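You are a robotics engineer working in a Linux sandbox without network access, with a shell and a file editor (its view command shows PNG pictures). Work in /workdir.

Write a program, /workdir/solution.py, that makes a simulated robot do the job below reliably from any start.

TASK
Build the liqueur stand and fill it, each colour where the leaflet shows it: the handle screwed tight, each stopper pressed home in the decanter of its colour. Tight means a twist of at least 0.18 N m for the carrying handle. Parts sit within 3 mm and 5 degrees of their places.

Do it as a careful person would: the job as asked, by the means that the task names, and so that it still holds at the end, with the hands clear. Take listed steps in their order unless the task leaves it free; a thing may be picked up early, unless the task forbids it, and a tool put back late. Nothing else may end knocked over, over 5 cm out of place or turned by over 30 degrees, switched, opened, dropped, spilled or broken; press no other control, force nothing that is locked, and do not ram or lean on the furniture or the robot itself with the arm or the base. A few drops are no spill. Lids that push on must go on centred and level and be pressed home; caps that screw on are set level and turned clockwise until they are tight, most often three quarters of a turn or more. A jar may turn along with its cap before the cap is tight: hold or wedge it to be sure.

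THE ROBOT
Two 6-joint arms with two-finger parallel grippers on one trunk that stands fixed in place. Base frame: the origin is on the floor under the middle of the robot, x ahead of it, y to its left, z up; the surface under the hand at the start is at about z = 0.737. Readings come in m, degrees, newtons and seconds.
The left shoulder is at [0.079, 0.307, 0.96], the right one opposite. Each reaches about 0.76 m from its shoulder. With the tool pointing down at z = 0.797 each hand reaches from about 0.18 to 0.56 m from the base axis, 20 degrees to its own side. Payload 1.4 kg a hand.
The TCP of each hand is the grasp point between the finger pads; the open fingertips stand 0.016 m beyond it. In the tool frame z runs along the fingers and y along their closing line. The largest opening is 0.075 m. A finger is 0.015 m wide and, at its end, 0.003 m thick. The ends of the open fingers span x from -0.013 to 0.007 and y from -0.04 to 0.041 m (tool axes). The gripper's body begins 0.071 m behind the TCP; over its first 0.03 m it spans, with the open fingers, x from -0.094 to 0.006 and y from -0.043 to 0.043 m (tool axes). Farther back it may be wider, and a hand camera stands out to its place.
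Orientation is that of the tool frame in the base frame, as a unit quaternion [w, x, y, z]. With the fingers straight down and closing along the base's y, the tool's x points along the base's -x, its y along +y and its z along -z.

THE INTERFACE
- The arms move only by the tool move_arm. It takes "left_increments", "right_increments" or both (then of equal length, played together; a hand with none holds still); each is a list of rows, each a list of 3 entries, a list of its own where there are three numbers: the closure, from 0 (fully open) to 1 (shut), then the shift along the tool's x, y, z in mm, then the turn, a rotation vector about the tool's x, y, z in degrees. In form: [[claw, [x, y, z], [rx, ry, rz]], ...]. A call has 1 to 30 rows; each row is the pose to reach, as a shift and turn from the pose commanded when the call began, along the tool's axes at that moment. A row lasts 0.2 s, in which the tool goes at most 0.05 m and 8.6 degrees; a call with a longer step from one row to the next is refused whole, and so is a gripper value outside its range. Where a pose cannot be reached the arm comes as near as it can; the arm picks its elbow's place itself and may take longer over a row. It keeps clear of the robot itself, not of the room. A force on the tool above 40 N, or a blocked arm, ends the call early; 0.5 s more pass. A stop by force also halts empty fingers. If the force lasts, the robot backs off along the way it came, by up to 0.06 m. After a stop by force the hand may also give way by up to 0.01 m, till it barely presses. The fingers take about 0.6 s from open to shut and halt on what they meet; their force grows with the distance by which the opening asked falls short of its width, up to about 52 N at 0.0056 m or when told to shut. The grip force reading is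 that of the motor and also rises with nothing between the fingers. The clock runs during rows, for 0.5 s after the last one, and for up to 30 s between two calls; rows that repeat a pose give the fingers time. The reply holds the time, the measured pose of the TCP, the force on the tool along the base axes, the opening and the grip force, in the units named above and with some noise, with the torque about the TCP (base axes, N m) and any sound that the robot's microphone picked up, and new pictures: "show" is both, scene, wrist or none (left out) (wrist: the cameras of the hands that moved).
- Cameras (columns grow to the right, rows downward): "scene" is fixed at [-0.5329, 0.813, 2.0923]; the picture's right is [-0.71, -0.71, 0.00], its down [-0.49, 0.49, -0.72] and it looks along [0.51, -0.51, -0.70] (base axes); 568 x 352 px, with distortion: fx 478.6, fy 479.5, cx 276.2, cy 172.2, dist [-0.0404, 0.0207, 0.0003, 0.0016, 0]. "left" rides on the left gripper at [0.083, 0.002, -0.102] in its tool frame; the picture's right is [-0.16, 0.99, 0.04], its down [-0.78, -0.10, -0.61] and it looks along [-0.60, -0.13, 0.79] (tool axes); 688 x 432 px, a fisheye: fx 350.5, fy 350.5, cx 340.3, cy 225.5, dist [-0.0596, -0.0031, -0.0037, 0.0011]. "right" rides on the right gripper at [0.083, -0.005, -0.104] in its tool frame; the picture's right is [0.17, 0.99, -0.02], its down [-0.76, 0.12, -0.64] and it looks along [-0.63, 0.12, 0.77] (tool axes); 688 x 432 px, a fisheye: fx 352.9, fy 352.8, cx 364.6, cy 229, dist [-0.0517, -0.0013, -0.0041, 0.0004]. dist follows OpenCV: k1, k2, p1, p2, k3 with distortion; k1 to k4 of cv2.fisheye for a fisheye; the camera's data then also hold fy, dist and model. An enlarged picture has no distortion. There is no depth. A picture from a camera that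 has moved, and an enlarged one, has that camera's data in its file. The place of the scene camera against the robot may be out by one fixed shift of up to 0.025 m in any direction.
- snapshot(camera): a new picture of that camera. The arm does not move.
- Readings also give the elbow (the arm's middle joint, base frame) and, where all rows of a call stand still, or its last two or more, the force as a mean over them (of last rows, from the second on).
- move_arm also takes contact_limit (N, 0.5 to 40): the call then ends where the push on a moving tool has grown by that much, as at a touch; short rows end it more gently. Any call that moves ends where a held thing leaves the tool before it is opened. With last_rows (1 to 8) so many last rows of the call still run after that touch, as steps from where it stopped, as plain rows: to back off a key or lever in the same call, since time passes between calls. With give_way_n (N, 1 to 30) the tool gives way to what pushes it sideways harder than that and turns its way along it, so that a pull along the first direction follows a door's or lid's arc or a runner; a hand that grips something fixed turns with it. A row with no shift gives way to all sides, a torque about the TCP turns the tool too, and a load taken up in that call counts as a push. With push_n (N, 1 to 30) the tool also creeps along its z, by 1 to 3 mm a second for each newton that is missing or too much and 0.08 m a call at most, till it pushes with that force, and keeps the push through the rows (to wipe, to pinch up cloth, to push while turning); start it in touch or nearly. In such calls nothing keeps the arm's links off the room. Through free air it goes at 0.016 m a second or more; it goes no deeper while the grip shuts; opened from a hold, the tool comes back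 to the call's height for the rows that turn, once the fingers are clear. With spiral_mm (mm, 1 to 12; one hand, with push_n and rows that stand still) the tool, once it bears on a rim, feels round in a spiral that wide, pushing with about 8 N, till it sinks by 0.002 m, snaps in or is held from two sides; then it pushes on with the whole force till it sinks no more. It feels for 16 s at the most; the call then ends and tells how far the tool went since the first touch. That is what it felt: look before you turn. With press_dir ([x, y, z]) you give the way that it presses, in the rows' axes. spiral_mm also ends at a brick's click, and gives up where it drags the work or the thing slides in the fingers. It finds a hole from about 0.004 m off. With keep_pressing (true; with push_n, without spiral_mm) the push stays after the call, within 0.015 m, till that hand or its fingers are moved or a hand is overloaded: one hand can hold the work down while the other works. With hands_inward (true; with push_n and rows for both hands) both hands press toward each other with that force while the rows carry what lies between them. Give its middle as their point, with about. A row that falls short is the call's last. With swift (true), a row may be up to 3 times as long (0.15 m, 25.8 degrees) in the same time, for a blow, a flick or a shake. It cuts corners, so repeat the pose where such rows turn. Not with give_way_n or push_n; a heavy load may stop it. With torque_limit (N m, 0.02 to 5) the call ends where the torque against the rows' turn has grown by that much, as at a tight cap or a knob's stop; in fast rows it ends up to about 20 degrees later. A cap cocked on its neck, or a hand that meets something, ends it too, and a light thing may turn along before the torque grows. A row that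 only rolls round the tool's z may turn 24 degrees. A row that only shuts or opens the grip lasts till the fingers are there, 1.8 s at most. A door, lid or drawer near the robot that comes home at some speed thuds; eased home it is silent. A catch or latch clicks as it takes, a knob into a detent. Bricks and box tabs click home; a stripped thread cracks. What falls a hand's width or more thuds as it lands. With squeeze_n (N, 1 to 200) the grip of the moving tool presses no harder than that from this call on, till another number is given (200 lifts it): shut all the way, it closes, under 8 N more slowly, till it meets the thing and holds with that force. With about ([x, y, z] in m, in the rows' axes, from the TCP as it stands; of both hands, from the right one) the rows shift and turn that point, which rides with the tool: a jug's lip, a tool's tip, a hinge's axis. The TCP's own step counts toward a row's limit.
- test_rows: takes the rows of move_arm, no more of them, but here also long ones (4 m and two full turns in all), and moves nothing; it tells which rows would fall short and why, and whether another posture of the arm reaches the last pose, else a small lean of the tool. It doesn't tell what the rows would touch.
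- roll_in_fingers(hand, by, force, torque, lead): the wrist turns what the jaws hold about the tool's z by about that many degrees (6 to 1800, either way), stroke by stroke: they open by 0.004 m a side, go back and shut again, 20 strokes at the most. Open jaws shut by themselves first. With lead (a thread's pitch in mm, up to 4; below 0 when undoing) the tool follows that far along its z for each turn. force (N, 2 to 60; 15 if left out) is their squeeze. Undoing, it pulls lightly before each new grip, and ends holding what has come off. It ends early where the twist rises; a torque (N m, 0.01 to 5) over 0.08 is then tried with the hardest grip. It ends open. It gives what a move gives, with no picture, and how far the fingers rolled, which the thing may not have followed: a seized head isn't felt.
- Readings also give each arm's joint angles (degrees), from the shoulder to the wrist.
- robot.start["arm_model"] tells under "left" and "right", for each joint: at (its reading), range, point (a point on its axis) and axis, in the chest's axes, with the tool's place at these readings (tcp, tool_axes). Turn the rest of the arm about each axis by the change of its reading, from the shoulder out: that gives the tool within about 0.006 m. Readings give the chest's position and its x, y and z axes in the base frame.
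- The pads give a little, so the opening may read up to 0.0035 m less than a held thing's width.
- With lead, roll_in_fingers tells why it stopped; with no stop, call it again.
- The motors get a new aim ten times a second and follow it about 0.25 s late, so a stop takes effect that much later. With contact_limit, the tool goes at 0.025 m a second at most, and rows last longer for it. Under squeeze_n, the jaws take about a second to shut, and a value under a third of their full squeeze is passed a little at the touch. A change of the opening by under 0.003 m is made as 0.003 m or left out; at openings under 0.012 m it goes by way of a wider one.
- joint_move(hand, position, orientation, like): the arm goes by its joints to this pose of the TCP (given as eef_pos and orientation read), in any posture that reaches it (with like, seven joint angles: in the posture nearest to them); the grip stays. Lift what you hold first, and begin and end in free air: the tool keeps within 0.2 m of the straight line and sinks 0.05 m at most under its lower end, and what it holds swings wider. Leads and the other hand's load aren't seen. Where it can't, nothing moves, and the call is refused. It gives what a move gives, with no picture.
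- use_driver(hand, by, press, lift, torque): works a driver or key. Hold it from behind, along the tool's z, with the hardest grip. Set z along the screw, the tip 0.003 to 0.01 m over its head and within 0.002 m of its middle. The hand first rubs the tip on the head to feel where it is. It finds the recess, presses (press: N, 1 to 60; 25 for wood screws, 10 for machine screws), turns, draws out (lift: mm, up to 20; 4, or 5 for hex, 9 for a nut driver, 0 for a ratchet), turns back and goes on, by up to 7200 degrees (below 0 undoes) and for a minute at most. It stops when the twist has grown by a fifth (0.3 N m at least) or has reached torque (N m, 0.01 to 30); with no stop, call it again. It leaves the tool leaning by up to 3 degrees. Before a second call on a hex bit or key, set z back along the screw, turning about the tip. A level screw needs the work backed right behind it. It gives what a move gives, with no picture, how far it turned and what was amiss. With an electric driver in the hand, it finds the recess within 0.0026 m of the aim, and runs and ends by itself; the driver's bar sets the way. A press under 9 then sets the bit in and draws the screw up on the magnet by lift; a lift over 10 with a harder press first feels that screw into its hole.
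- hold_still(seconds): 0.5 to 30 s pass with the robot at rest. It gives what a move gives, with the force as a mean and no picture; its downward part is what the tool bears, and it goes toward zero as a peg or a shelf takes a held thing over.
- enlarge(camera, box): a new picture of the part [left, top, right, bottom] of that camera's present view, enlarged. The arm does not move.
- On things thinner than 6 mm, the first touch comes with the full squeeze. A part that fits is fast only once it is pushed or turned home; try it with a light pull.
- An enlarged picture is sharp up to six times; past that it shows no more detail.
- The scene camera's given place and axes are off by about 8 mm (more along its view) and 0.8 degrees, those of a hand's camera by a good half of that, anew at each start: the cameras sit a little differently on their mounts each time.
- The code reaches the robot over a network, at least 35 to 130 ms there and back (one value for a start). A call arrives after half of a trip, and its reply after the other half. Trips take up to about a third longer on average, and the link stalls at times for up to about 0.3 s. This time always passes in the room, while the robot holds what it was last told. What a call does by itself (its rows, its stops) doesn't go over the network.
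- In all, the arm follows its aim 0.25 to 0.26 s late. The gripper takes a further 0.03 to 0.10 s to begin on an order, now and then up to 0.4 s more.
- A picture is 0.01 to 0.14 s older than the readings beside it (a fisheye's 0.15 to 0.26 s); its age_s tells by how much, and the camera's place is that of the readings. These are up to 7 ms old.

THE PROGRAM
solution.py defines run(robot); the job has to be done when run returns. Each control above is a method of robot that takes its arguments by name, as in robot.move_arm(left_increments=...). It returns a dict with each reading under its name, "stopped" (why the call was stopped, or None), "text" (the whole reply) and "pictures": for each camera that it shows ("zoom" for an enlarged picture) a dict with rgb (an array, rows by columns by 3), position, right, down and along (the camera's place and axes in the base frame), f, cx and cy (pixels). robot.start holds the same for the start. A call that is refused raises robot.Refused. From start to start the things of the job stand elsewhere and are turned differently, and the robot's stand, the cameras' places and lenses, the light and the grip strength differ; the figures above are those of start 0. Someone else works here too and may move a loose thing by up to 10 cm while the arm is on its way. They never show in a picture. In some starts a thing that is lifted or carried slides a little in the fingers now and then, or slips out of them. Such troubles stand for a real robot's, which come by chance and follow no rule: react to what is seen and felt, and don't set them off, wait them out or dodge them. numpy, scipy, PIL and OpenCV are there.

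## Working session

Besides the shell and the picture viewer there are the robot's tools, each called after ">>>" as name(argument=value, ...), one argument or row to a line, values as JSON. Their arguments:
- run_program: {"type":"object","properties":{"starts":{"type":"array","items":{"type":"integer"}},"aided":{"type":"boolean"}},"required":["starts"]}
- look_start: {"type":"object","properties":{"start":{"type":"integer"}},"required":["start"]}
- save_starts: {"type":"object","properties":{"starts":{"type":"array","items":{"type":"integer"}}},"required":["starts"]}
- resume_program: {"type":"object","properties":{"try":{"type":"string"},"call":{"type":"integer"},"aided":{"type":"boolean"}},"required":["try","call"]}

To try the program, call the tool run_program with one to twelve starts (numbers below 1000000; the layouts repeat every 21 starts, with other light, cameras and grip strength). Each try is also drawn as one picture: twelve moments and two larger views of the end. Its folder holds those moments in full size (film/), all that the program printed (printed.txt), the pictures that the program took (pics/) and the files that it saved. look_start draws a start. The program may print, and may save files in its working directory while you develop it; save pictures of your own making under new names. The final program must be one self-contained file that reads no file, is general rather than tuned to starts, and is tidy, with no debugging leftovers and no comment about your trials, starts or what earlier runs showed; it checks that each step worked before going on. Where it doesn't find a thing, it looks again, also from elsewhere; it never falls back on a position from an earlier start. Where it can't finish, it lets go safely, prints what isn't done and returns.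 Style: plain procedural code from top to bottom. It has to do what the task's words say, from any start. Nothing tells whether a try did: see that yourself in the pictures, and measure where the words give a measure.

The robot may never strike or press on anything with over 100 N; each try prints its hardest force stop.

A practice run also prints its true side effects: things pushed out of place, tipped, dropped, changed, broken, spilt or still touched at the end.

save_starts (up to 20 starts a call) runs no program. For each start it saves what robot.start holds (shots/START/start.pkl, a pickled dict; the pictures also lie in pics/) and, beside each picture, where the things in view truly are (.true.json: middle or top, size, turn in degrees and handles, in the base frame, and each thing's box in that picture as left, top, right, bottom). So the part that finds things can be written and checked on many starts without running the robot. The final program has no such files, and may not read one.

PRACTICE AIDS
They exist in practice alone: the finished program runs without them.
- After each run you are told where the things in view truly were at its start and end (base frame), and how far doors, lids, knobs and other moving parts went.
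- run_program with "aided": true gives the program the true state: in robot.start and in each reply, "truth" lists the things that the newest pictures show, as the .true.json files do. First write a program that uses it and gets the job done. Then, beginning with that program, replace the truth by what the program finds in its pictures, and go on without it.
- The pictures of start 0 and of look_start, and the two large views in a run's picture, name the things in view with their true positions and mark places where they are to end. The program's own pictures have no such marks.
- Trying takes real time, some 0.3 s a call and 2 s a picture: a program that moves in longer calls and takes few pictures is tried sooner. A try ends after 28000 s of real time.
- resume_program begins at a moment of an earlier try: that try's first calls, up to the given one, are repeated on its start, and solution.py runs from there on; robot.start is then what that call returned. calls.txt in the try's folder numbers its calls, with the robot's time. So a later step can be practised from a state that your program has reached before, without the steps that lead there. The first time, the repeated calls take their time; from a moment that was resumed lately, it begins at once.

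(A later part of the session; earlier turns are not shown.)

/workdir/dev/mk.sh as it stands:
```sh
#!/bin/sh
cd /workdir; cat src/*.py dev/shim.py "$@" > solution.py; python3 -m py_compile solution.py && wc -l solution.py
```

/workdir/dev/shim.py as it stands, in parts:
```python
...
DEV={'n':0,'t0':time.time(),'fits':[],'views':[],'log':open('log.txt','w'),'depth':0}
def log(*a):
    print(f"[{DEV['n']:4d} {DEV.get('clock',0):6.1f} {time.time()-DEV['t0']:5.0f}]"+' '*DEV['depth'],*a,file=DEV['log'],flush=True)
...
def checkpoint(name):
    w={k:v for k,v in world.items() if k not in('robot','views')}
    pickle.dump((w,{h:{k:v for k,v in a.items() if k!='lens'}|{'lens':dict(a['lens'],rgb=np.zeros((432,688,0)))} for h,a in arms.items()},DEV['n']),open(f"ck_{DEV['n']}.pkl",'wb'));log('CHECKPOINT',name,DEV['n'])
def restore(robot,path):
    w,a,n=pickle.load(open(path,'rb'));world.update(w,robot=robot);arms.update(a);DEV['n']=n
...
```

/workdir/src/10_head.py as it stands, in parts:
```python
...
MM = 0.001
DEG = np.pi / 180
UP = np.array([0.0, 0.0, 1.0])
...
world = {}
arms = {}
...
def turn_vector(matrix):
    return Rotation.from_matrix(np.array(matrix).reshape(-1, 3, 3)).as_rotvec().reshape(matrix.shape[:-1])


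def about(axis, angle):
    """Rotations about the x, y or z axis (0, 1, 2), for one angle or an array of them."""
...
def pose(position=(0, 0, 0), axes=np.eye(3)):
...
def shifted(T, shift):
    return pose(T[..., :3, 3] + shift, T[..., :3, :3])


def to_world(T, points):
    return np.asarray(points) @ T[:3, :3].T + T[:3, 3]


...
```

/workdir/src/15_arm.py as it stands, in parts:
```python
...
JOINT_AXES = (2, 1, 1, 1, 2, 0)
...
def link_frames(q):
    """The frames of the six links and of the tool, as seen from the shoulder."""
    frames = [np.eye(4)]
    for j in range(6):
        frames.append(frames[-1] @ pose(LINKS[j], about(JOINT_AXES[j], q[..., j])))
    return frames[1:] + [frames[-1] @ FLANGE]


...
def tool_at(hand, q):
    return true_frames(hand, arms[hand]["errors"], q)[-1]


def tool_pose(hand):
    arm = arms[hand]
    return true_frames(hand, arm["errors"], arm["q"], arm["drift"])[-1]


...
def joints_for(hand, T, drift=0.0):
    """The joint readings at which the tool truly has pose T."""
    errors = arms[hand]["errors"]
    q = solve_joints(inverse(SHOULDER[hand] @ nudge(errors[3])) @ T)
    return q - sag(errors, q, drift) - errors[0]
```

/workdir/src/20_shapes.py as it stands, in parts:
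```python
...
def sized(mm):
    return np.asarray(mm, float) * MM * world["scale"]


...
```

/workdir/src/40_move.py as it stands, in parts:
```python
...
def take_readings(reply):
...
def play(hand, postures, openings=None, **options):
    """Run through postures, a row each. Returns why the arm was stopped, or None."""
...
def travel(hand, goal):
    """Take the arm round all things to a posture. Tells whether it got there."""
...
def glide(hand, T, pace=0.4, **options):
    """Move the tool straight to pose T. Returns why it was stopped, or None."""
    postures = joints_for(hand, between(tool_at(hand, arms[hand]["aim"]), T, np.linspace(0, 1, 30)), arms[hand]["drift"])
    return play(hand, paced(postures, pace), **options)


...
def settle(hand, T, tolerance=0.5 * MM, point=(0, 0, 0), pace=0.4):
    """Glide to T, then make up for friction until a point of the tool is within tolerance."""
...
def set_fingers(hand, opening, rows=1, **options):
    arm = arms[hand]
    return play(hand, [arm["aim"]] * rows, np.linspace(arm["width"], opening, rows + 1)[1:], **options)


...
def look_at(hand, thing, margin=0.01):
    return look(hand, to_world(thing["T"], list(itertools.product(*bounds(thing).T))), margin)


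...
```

```bash
cd /workdir/runs; cat 013*/log.txt | grep foot | cut -c1-5,19-260 | tail -n 6;  tail -n 16 013*/log.txt | cut -c1-5,19-260; grep turn 013*/log.txt | sed 's/.*\[\(.*\)\] .*/\1/' | awk '{printf "%s ",$3}'
```

```text
[ 349] foot [-1.99  0.03 55.7 ] [ 0.31 -0.19 57.29] 0.804678201675415 -69.1854590991028 [('d base', [0.467, -0.036, 0.771], -89.0, 0), ('handle', [0.467, -0.036, 0.854], 112.0, 0)]
[ 363] foot [-1.14  0.69 55.65] [ 0.24 -0.23 57.29] 0.7957284450531006 -68.9455421601828 [('d base', [0.467, -0.036, 0.771], -89.0, 0), ('handle', [0.467, -0.036, 0.853], -22.0, 0)]
[ 378] foot [-1.53 -0.01 55.44] [ 0.17 -0.24 57.3 ] 0.7995095252990723 -68.67997681926265 [('d base', [0.467, -0.036, 0.771], -89.0, 0), ('handle', [0.467, -0.036, 0.853], -157.0, 0)]
[ 393] foot [-1.16  0.39 54.79] [ 0.2  -0.16 57.3 ] 0.7843418717384338 -67.6218759550022 [('d base', [0.467, -0.036, 0.771], -90.0, 0), ('handle', [0.467, -0.036, 0.852], 69.0, 0)]
[ 408] foot [-1.34  0.47 54.03] [ 0.32 -0.24 57.29] 0.8061606287956238 -69.16058331193089 [('d base', [0.467, -0.036, 0.771], -90.0, 0), ('handle', [0.467, -0.036, 0.852], -68.0, 0)]
[ 423] foot [-0.98 -0.04 53.86] [ 0.19 -0.12 57.3 ] 0.7809550762176514 -68.40016894669311 [('d base', [0.467, -0.036, 0.771], -90.0, 0), ('handle', [0.467, -0.036, 0.852], 158.0, 0)]
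[ 418] turn 1185 miss [ 0.61 -0.81  2.51] [-0.13 -0.35  0.75] [-3.4 -3.1  1.9] [-0.23  0.1   0.07] 0.0288
[ 419] turn 1200 miss [ 0.64 -0.41  2.48] [-0.2  -0.4   0.84] [-2.7 -3.5  1. ] [-0.23  0.14  0.04] 0.0288
[ 420] turn 1215 miss [ 1.36 -0.69  2.58] [-0.16 -0.24  1.08] [-5.  -3.4  0.9] [-0.4   0.06  0.07] 0.0288
[ 423] foot [-0.98 -0.04 53.86] [ 0.19 -0.12 57.3 ] 0.7809550762176514 -68.40016894669311 [('d base', [0.467, -0.036, 0.771], -90.0, 0), ('handle', [0.467, -0.036, 0.852], 158.0, 0)]
[ 424]   glide r [ 0.23 -0.6   1.5 ] miss [-0.5   0.3  -0.77] [ 0.02 -0.29  0.02] F [-1.7  0.5 -1.7] [ 0.   -0.02 -0.02] w 44.9 
[ 424] CHECKPOINT stroke 424
[ 426] turn 1230 miss [-0.27  0.94  2.95] [ 0.47 -0.07  1.18] [-3.  -2.2  4.6] [-0.33 -0.14  0.05] 0.029
[ 427] turn 1245 miss [ 0.39 -0.64  2.71] [ 0.19 -0.17  1.28] [-0.6 -1.8  6.3] [-0.24 -0.39  0.07] 0.029
[ 428] turn 1260 miss [-0.34  0.52  2.76] [ 0.15 -0.01  1.17] [2.3 1.  7. ] [-0.4   0.24  0.14] 0.029
[ 429] turn 1275 miss [ 0.13 -0.2   2.77] [ 0.25 -0.    0.93] [-5.3 -4.   2.9] [-0.1  -0.18  0.06] 0.029
[ 430] turn 1290 miss [ 0.41 -0.58  2.5 ] [ 0.1  -0.12  0.78] [-5.1 -3.   3.3] [-0.01 -0.15  0.03] 0.029
[ 431] turn 1305 miss [-0.01 -0.14  2.58] [ 0.01 -0.36  1.01] [-2.5 -2.   3.9] [-0.12  0.28  0.06] 0.0288
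[ 432] turn 1320 miss [ 0.93 -0.58  2.87] [ 0.09 -0.12  0.97] [-0.6  0.6  3.8] [-0.25  0.38 -0.01] 0.0288
[ 433] turn 1335 miss [0.59 0.15 2.58] [-0.05  0.13  1.27] [-5.6 -5.7 -0.8] [ 0.13 -0.41  0.42] 0.0288
[ 433] CHECKPOINT tight 433
[ 433] END cpu 3.944305788
0.03 0. 0.05 0.03 0.02 0. 0.08 0.09 0.06 -0.04 0.03 0.08 0.05 0.09 -0.03 0.02 0.13 0.09 0.03 -0.06 0.07 0.06 0.05 0.11 0.05 0.02 0.03 0.05 0.01 0.1 0.08 0.11 0.1 0.04 0.07 0.09 -0.03 0.08 0.1 0.04 0.12 0.09 0.05 0.07 0.05 0.08 0.01 0. 0.05 0.12 0.06 0.12 0.07 0.08 0.05 0.04 0.12 0.05 0.04 0.03 0.05 0.04 0.03 0.04 0.02 0.06 0.03 0.03 0.07 0.02 0.02 0.04 0.1 0.08 0.07 0.07 0.06 0.04 0.07 0.04 0.07 0.05 0.07 0.14 0.06 0.03 0.06 -0.01 0.42 
```

```bash
cd /workdir/dev && cat > x6.py <<'E'
def jac(q):
    F=link_frames(q);p=F[-1][:3,3]
    return np.array([[*np.cross(F[j][:3,JOINT_AXES[j]],p-F[j][:3,3]),*F[j][:3,JOINT_AXES[j]]] for j in range(6)]).T
def main(robot):
    restore(robot,'/workdir/runs/013_start0/ck_433.pkl');take_readings(robot.start);D=[]
    base=world['things'][0];hand='right';H=[t for t in world['things'] if t['kind']=='handle'][0];arm=arms[hand];DEV['fitlog']=0
    def tr(): look_at(hand,base);return [(t['name'][-6:],t['centre'],t['yaw'],t['tilt']) for t in DEV['truth'] if t['name'][-4:] in('ndle','base')]
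    c=to_world(H['T'],sized([0,0,104]));T=tool_at(hand,arm['aim'])
    def at(a): return pose(c,about(2,-a*DEG))@pose(-c)@T
    log(tr())
    for a in range(0,-100,-10):
        play(hand,joints_for(hand,at(a-np.arange(1,4)*10/3)));log('back',a-10,arm['force'],arm['torque'])
    log(tr())
    set_fingers(hand,.045,2);play(hand,joints_for(hand,at(np.linspace(-100,-145,9))));play(hand,[arm['aim']]*3,[.036,.03,0])
    r=play(hand,joints_for(hand,at(np.arange(-141,-24,4.))),torque_limit=.25)
    a0=-np.degrees(turn_vector(tool_pose(hand)[:3,:3]@T[:3,:3].T)[2]);log('stop at',a0,arm['force'],arm['torque'],tr())
    T=tool_at(hand,arm['aim'])
    for a in range(2,26,2):
        play(hand,joints_for(hand,at(np.array([a-1.,a,a]))));N=tool_pose(hand);log('on',a,np.degrees(turn_vector(N[:3,:3]@at(a)[:3,:3].T)),arm['force'],arm['torque'],tr())
    set_fingers(hand,.045,2);glide(hand,shifted(tool_pose(hand),UP*.04));log(tr());checkpoint('screwed')
    for tilt,yaw in((10,0),(45,0),(35,50)):
        arm['opening']=0
        T=pose((.51,-.28,world['table']),about(2,yaw*DEG)@about(1,np.pi-tilt*DEG))@pose((0.006,0,-.014))
        travel(hand,joints_for(hand,shifted(T,UP*.03)));settle(hand,shifted(T,UP*.008),1*MM)
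        for z in(3,0,-3,-6,-10,-14,-18,-14,-10,-6,0,6):
            r=glide(hand,shifted(T,UP*z*MM),.1);tau=jac(arm['q']).T@np.r_[arm['force'],arm['torque']];D.append((arm['q']-arm['aim'],tau))
            if r: break
        glide(hand,shifted(T,UP*.04))
        d=np.array(D);D=[];log('K',[round(np.polyfit(d[:,0,j],d[:,1,j],1)[0]) for j in range(6)],[round(np.corrcoef(d[:,0,j],d[:,1,j])[0,1],2) for j in range(6)],np.ptp(d[:,1],axis=0))
E
./mk.sh dev/x6.py
```

```text
1328 solution.py
```

>>> resume_program(
  try="013_start0",
  call=433,
  aided=true,
)

```text
start 0: the program ran to its end; ended at 723 s after 78 calls; force stops 3, the hardest at 52 N; side effects: none; picture: runs/014_start0/film.png
truly, at the start (base frame, m): liqueur stand base middle [0.467, -0.036, 0.771], turned -89.0 degrees; brass pillar middle [0.402, 0.407, 0.761], turned -72.0 degrees; brass pillar middle [0.289, 0.084, 0.761], turned 51.0 degrees; brass pillar middle [0.328, 0.021, 0.761], turned -171.0 degrees; brass pillar middle [0.307, -0.105, 0.761], turned -133.0 degrees; gallery plate middle [0.509, 0.263, 0.76], turned 103.0 degrees; opaline glass middle [0.408, -0.342, 0.765], turned 113.0 degrees; opaline glass middle [0.365, -0.295, 0.765], turned 34.0 degrees; opaline glass middle [0.621, -0.451, 0.765], turned -155.0 degrees; opaline glass middle [0.332, -0.371, 0.765], turned -56.0 degrees; opaline glass middle [0.613, -0.141, 0.765], turned 146.0 degrees; opaline glass middle [0.32, -0.063, 0.765], turned -49.0 degrees; opaline decanter middle [0.699, -0.434, 0.796], turned 141.0 degrees; opaline decanter middle [0.598, -0.034, 0.796], turned 175.0 degrees; carrying handle middle [0.571, -0.555, 0.753], turned -87.0 degrees; stopper middle [0.283, 0.41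, 0.75], turned -74.0 degrees
truly, at the end (base frame, m): liqueur stand base middle [0.461, -0.032, 0.771], turned -95.0 degrees; brass pillar middle [0.537, 0.064, 0.772], turned 49.0 degrees; brass pillar middle [0.385, -0.128, 0.772], turned 159.0 degrees; brass pillar middle [0.52, -0.14, 0.772], turned 163.0 degrees; brass pillar middle [0.402, 0.076, 0.772], turned 47.0 degrees; gallery plate middle [0.461, -0.032, 0.789], turned 85.0 degrees; opaline glass middle [0.408, -0.342, 0.765], turned 113.0 degrees; opaline glass middle [0.365, -0.296, 0.765], turned 35.0 degrees; opaline glass middle [0.332, -0.371, 0.765], turned -56.0 degrees; opaline glass middle [0.613, -0.141, 0.765], turned 146.0 degrees; opaline glass middle [0.32, -0.063, 0.765], turned -49.0 degrees; opaline decanter middle [0.699, -0.434, 0.796], turned 141.0 degrees; opaline decanter middle [0.598, -0.034, 0.796], turned 175.0 degrees; carrying handle middle [0.461, -0.032, 0.851], turned 23.0 degrees; stopper middle [0.283, 0.41, 0.75], turned -74.0 degrees; stopper middle [0.28, 0.271, 0.75], turned -90.0 degrees
```

```bash
cd /workdir/runs; cat 014*/log.txt | grep -v -E "travel|CHECK" | sed 's/np.float64//g' | cut -c1-5,19-400 | head -80
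```

```text
[ 434] [('d base', [0.467, -0.036, 0.771], -90.0, 0), ('handle', [0.467, -0.036, 0.851], 38.0, 0)]
[ 435] back -10 [0.8 5.  5.8] [ 0.09 -0.02 -0.12]
[ 436] back -20 [0.2 4.1 4.9] [ 0.2  -0.12 -0.04]
[ 437] back -30 [-9.9 -5.   1.9] [ 0.29 -0.38 -0.09]
[ 438] back -40 [-7.8 -5.1  2.1] [ 0.34 -0.33 -0.06]
[ 439] back -50 [1.5 3.2 8.8] [-0.25  0.39 -0.09]
[ 440] back -60 [ 0.  -0.3  3.3] [-0.2   0.28  0.08]
[ 441] back -70 [1.  1.9 7. ] [-0.33  0.31 -0.15]
[ 442] back -80 [-8.9 -4.5 -0.8] [ 0.26 -0.33 -0.11]
[ 443] back -90 [-4.4 -1.4  2.9] [-0.12  0.29 -0.1 ]
[ 444] back -100 [4.6 1.6 5. ] [-0.37  0.34 -0.12]
[ 445] [('d base', [0.467, -0.036, 0.771], -90.0, 0), ('handle', [0.467, -0.036, 0.851], 135.0, 0)]
[ 449] REPLY {'torque_limit': 0.25} right joints allow a turn about the tool's z of: [100.0, -140.0] / stopped in row 26 (right hand): the torque grew by the amount asked; the commanded pose is now the measured one
[ 450] stop at -48.14895861003846 [2.5 1.5 1.1] [ 0.    0.3  -0.06] [('d base', [0.467, -0.036, 0.771], -90.0, 0), ('handle', [0.467, -0.036, 0.851], 39.0, 0)]
[ 452] on 2 [ 0.05 -0.08  1.35] [ 2.1 -3.8 -1.2] [0.23 0.25 0.26] [('d base', [0.467, -0.036, 0.771], -90.0, 0), ('handle', [0.467, -0.036, 0.851], 38.0, 0)]
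[ 454] on 4 [ 0.04 -0.08  1.91] [-0.6 -3.6 -1.1] [0.26 0.11 0.33] [('d base', [0.467, -0.036, 0.771], -90.0, 0), ('handle', [0.467, -0.036, 0.851], 37.0, 0)]
[ 456] on 6 [-0.17  0.29  1.92] [-1.2 -5.6 -2.2] [0.39 0.07 0.4 ] [('d base', [0.467, -0.036, 0.771], -90.0, 0), ('handle', [0.467, -0.036, 0.851], 35.0, 0)]
[ 458] on 8 [-0.21  0.3   2.58] [-1.  -3.7 -1.5] [ 0.12 -0.06  0.43] [('d base', [0.467, -0.036, 0.771], -90.0, 0), ('handle', [0.467, -0.036, 0.851], 34.0, 0)]
[ 460] on 10 [-0.3   0.53  2.63] [-2.2 -4.7 -2. ] [0.26 0.09 0.55] [('d base', [0.466, -0.035, 0.771], -90.0, 0), ('handle', [0.466, -0.035, 0.851], 32.0, 0)]
[ 462] on 12 [-0.59  0.67  2.97] [-2.7 -5.3 -1.7] [0.   0.1  0.43] [('d base', [0.465, -0.035, 0.771], -91.0, 0), ('handle', [0.465, -0.035, 0.851], 32.0, 0)]
[ 464] on 14 [-0.62  0.64  3.64] [ 0.  -2.8  0.4] [0.07 0.15 0.59] [('d base', [0.465, -0.035, 0.771], -91.0, 0), ('handle', [0.465, -0.035, 0.851], 31.0, 0)]
[ 466] on 16 [-0.57  0.62  3.37] [-6.5 -7.5 -0.5] [ 0.39 -0.25  0.68] [('d base', [0.464, -0.035, 0.771], -91.0, 0), ('handle', [0.464, -0.035, 0.851], 29.0, 0)]
[ 468] on 18 [-0.62  0.95  3.79] [-3.9 -4.6  1.2] [0.03 0.13 0.62] [('d base', [0.464, -0.035, 0.771], -92.0, 0), ('handle', [0.464, -0.035, 0.851], 27.0, 0)]
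[ 470] on 20 [-0.77  1.25  3.81] [-2.8 -5.1  1.2] [0.09 0.16 0.57] [('d base', [0.462, -0.034, 0.771], -93.0, 0), ('handle', [0.462, -0.034, 0.851], 26.0, 0)]
[ 472] on 22 [-0.68  1.57  3.9 ] [-3.9 -4.7  0.9] [0.11 0.09 0.6 ] [('d base', [0.461, -0.033, 0.771], -94.0, 0), ('handle', [0.461, -0.033, 0.851], 24.0, 0)]
[ 474] on 24 [-0.62  1.52  4.36] [-4.1 -4.5  1.9] [0.15 0.09 0.73] [('d base', [0.461, -0.032, 0.771], -95.0, 0), ('handle', [0.461, -0.032, 0.851], 23.0, 0)]
[ 476]   glide r [ 0.  0. 40.] miss [-0.67  0.45 -1.29] [ 0.14 -0.11  0.37] F [-3.5 -3.3 -2.5] [ 0.02 -0.05 -0.03] w 44.9 
[ 477] [('d base', [0.461, -0.032, 0.771], -95.0, 0), ('handle', [0.461, -0.032, 0.851], 23.0, 0)]
[ 480]   glide r [ -2.3   -0.34 -24.03] miss [ 0.78  0.18 -0.23] [-0.32 -0.02  0.53] F [-3.2  0.6  1. ] [-0.03  0.01 -0.01] w 0.0 
[ 481]   glide r [-0.78 -0.18 -4.77] miss [0.94 0.25 0.18] [-0.3   0.09  0.42] F [0.9 0.1 2.7] [ 0.05  0.07 -0.01] w 0.0 
[ 482]   glide r [-0.94 -0.25 -3.18] miss [0.55 0.58 2.59] [-0.29  0.09  0.42] F [ 2.8 -1.   6.9] [ 0.02  0.05 -0.01] w 0.0 
[ 483]   glide r [-0.55 -0.58 -5.59] miss [0.27 0.65 5.02] [-0.31  0.2   0.49] F [ 3.7 -0.9 11.4] [-0.06  0.16  0.02] w 0.0 
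[ 484]   glide r [-0.27 -0.65 -8.02] miss [-0.01  0.73  7.45] [-0.31  0.31  0.52] F [-2.4 -0.1 14.4] [-0.14  0.24 -0.01] w 0.0 
[ 485]   glide r [  0.01  -0.73 -11.45] miss [-0.04  0.77 10.55] [-0.31  0.32  0.55] F [ 0.8  0.3 19.6] [-0.17  0.3  -0.04] w 0.0 
[ 486]   glide r [  0.04  -0.77 -14.55] miss [-0.44  0.78 13.39] [-0.3   0.44  0.54] F [ 0.9 -0.3 25.4] [-0.08  0.39  0.  ] w 0.0 
[ 487]   glide r [  0.44  -0.78 -17.39] miss [-1.15  0.31 15.28] [-0.3   0.79  0.41] F [-3.5 -0.5 31.6] [-0.1   0.32 -0.01] w 0.0 
[ 488]   glide r [  1.15  -0.31 -11.28] miss [-0.36  0.25 13.22] [-0.3   0.55  0.47] F [ 0.6  0.1 25.4] [-0.09  0.45 -0.01] w 0.0 
[ 489]   glide r [ 0.36 -0.25 -9.22] miss [ 0.04  0.27 10.19] [-0.29  0.44  0.46] F [-5.1 -0.1 20.3] [-0.08  0.29  0.  ] w 0.0 
[ 490]   glide r [-0.04 -0.27 -6.19] miss [0.14 0.14 7.02] [-0.3   0.2   0.45] F [-2.9 -0.5 14.3] [-0.08  0.18  0.02] w 0.0 
[ 491]   glide r [-0.14 -0.14 -1.02] miss [0.56 0.16 2.29] [-0.29  0.09  0.42] F [ 1.3 -1.   8.1] [-0.05  0.18  0.01] w 0.0 
[ 492]   glide r [-0.56 -0.16  3.71] miss [ 0.36  0.15 -1.74] [-0.28 -0.02  0.41] F [ 4.1 -0.5 -1.3] [-0.06 -0.02 -0.01] w 0.0 
[ 493]   glide r [-0.36 -0.15 35.74] miss [ 0.6   0.19 -2.17] [-0.3   0.21  0.45] F [ 1.7  0.3 -2.3] [-0.06 -0.05  0.01] w 0.0 
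[ 493] K [-77, 374, 219, 23, -1, -2] [(-0.29), (0.98), (0.76), (0.62), (-0.01), (-0.06)] [ 0.68 12.44  4.88  2.28  0.29  0.1 ]
[ 496] REPLY {} right joints allow a turn about the tool's z of: [110.0, -120.0] / stops so far: 1, the hardest at 52 N / stopped in row 3 (right hand): the force on the tool passed its limit at 52 N (the readings are from after the stop); the commanded pose is now the measured one
[ 496]   glide r [ -1.85  -1.3  -26.13] miss [ 4.73  5.18 24.04] [ 2.15 -0.23 -0.82] F [0.  1.2 3.1] [ 0.07  0.01 -0.01] w 0.0 stopped in row 3 (right hand): the force on the tool passed its limit at 52 N (the readings are from after the stop); the commanded pose is now the measured one
[ 497]   glide r [ -4.73  -5.18 -29.04] miss [2.   2.02 4.3 ] [ 0.21 -0.64  0.53] F [-18.2  -0.1  27.3] [-0.06  0.46 -0.13] w 0.0 
[ 498] REPLY {} right joints allow a turn about the tool's z of: [110.0, -120.0] / stops so far: 2, the hardest at 52 N / stopped in row 3 (right hand): the force on the tool passed its limit at 43 N (the readings are from after the stop); the commanded pose is now the measured one
[ 498]   glide r [-2.   -2.02 -7.3 ] miss [1.78 2.04 8.59] [ 0.21 -0.65  0.53] F [-6.1  0.3 10. ] [-0.01  0.21 -0.02] w 0.0 stopped in row 3 (right hand): the force on the tool passed its limit at 43 N (the readings are from after the stop); the commanded pose is now the measured one
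[ 499]   glide r [-1.78 -2.04 31.41] miss [-0.3  -0.21 -2.75] [ 0.04 -0.25  0.19] F [ 0.6  1.  -1. ] [ 0.03 -0.03 -0.01] w 0.0 
[ 499] K [-674, 461, 421, 40, 2, -16] [(-1.0), (1.0), (1.0), (1.0), (1.0), (-1.0)] [0.13 4.78 0.49 0.1  0.01 0.07]
[ 503]   glide r [ -0.61   0.51 -19.99] miss [-0.75 -0.55  0.32] [-0.23  0.05 -0.1 ] F [-2.4 -0.6  3. ] [-0.04  0.17 -0.03] w 0.0 
[ 504]   glide r [ 0.75  0.55 -5.32] miss [-1.27  0.93  3.74] [0.41 0.27 0.05] F [-6.5  0.3 12.3] [-0.13  0.05  0.01] w 0.0 
[ 505]   glide r [ 1.27 -0.93 -6.74] miss [-1.09  1.06  5.79] [ 0.97  0.27 -0.14] F [-7.3 -1.8 17.5] [-0.09  0.25 -0.13] w 0.0 
[ 506]   glide r [ 1.09 -1.06 -8.79] miss [-1.37  1.    8.3 ] [ 1.34  0.42 -0.26] F [-6.4 -3.6 21.7] [-0.1   0.21 -0.05] w 0.0 
[ 507]   glide r [  1.37  -1.   -11.3 ] miss [-1.46  1.21 10.2 ] [ 1.59  0.57 -0.45] F [-11.8  -4.8  28.8] [-0.17  0.18 -0.01] w 0.0 
[ 508]   glide r [  1.46  -1.21 -14.2 ] miss [-2.74  1.45 11.46] [ 1.85  0.96 -0.57] F [-12.8  -6.6  32. ] [-0.09  0.2  -0.03] w 0.0 
[ 509]   glide r [  2.74  -1.45 -15.46] miss [-3.63  1.48 13.19] [ 2.05  1.2  -0.74] F [-10.5  -8.2  34.9] [-0.18  0.25  0.  ] w 0.0 
[ 510] REPLY {} right joints allow a turn about the tool's z of: [170.0, -70.0] / stops so far: 3, the hardest at 52 N / stopped in row 2 (right hand): the force on the tool passed its limit at 41 N (the readings are from after the stop); the commanded pose is now the measured one
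[ 510]   glide r [  3.63  -1.48 -17.19] miss [-1.38  1.13 24.11] [ 2.77  0.6  -0.91] F [-6.8 -2.8 15.6] [-0.15  0.24 -0.08] w 0.0 stopped in row 2 (right hand): the force on the tool passed its limit at 41 N (the readings are from after the stop); the commanded pose is now the measured one
[ 511]   glide r [ 1.38 -1.13 33.89] miss [-2.78 -0.96 -8.17] [-0.27  0.4  -0.23] F [ 1.2 -1.1 -4. ] [ 0.01 -0.1   0.06] w 0.0 
[ 511] K [285, 267, 460, -6, 7, 1] [(0.85), (0.92), (0.84), (-0.36), (0.57), (0.08)] [3.74 8.67 3.98 0.69 0.4  0.19]
[ 511] END cpu 1.169464212
```

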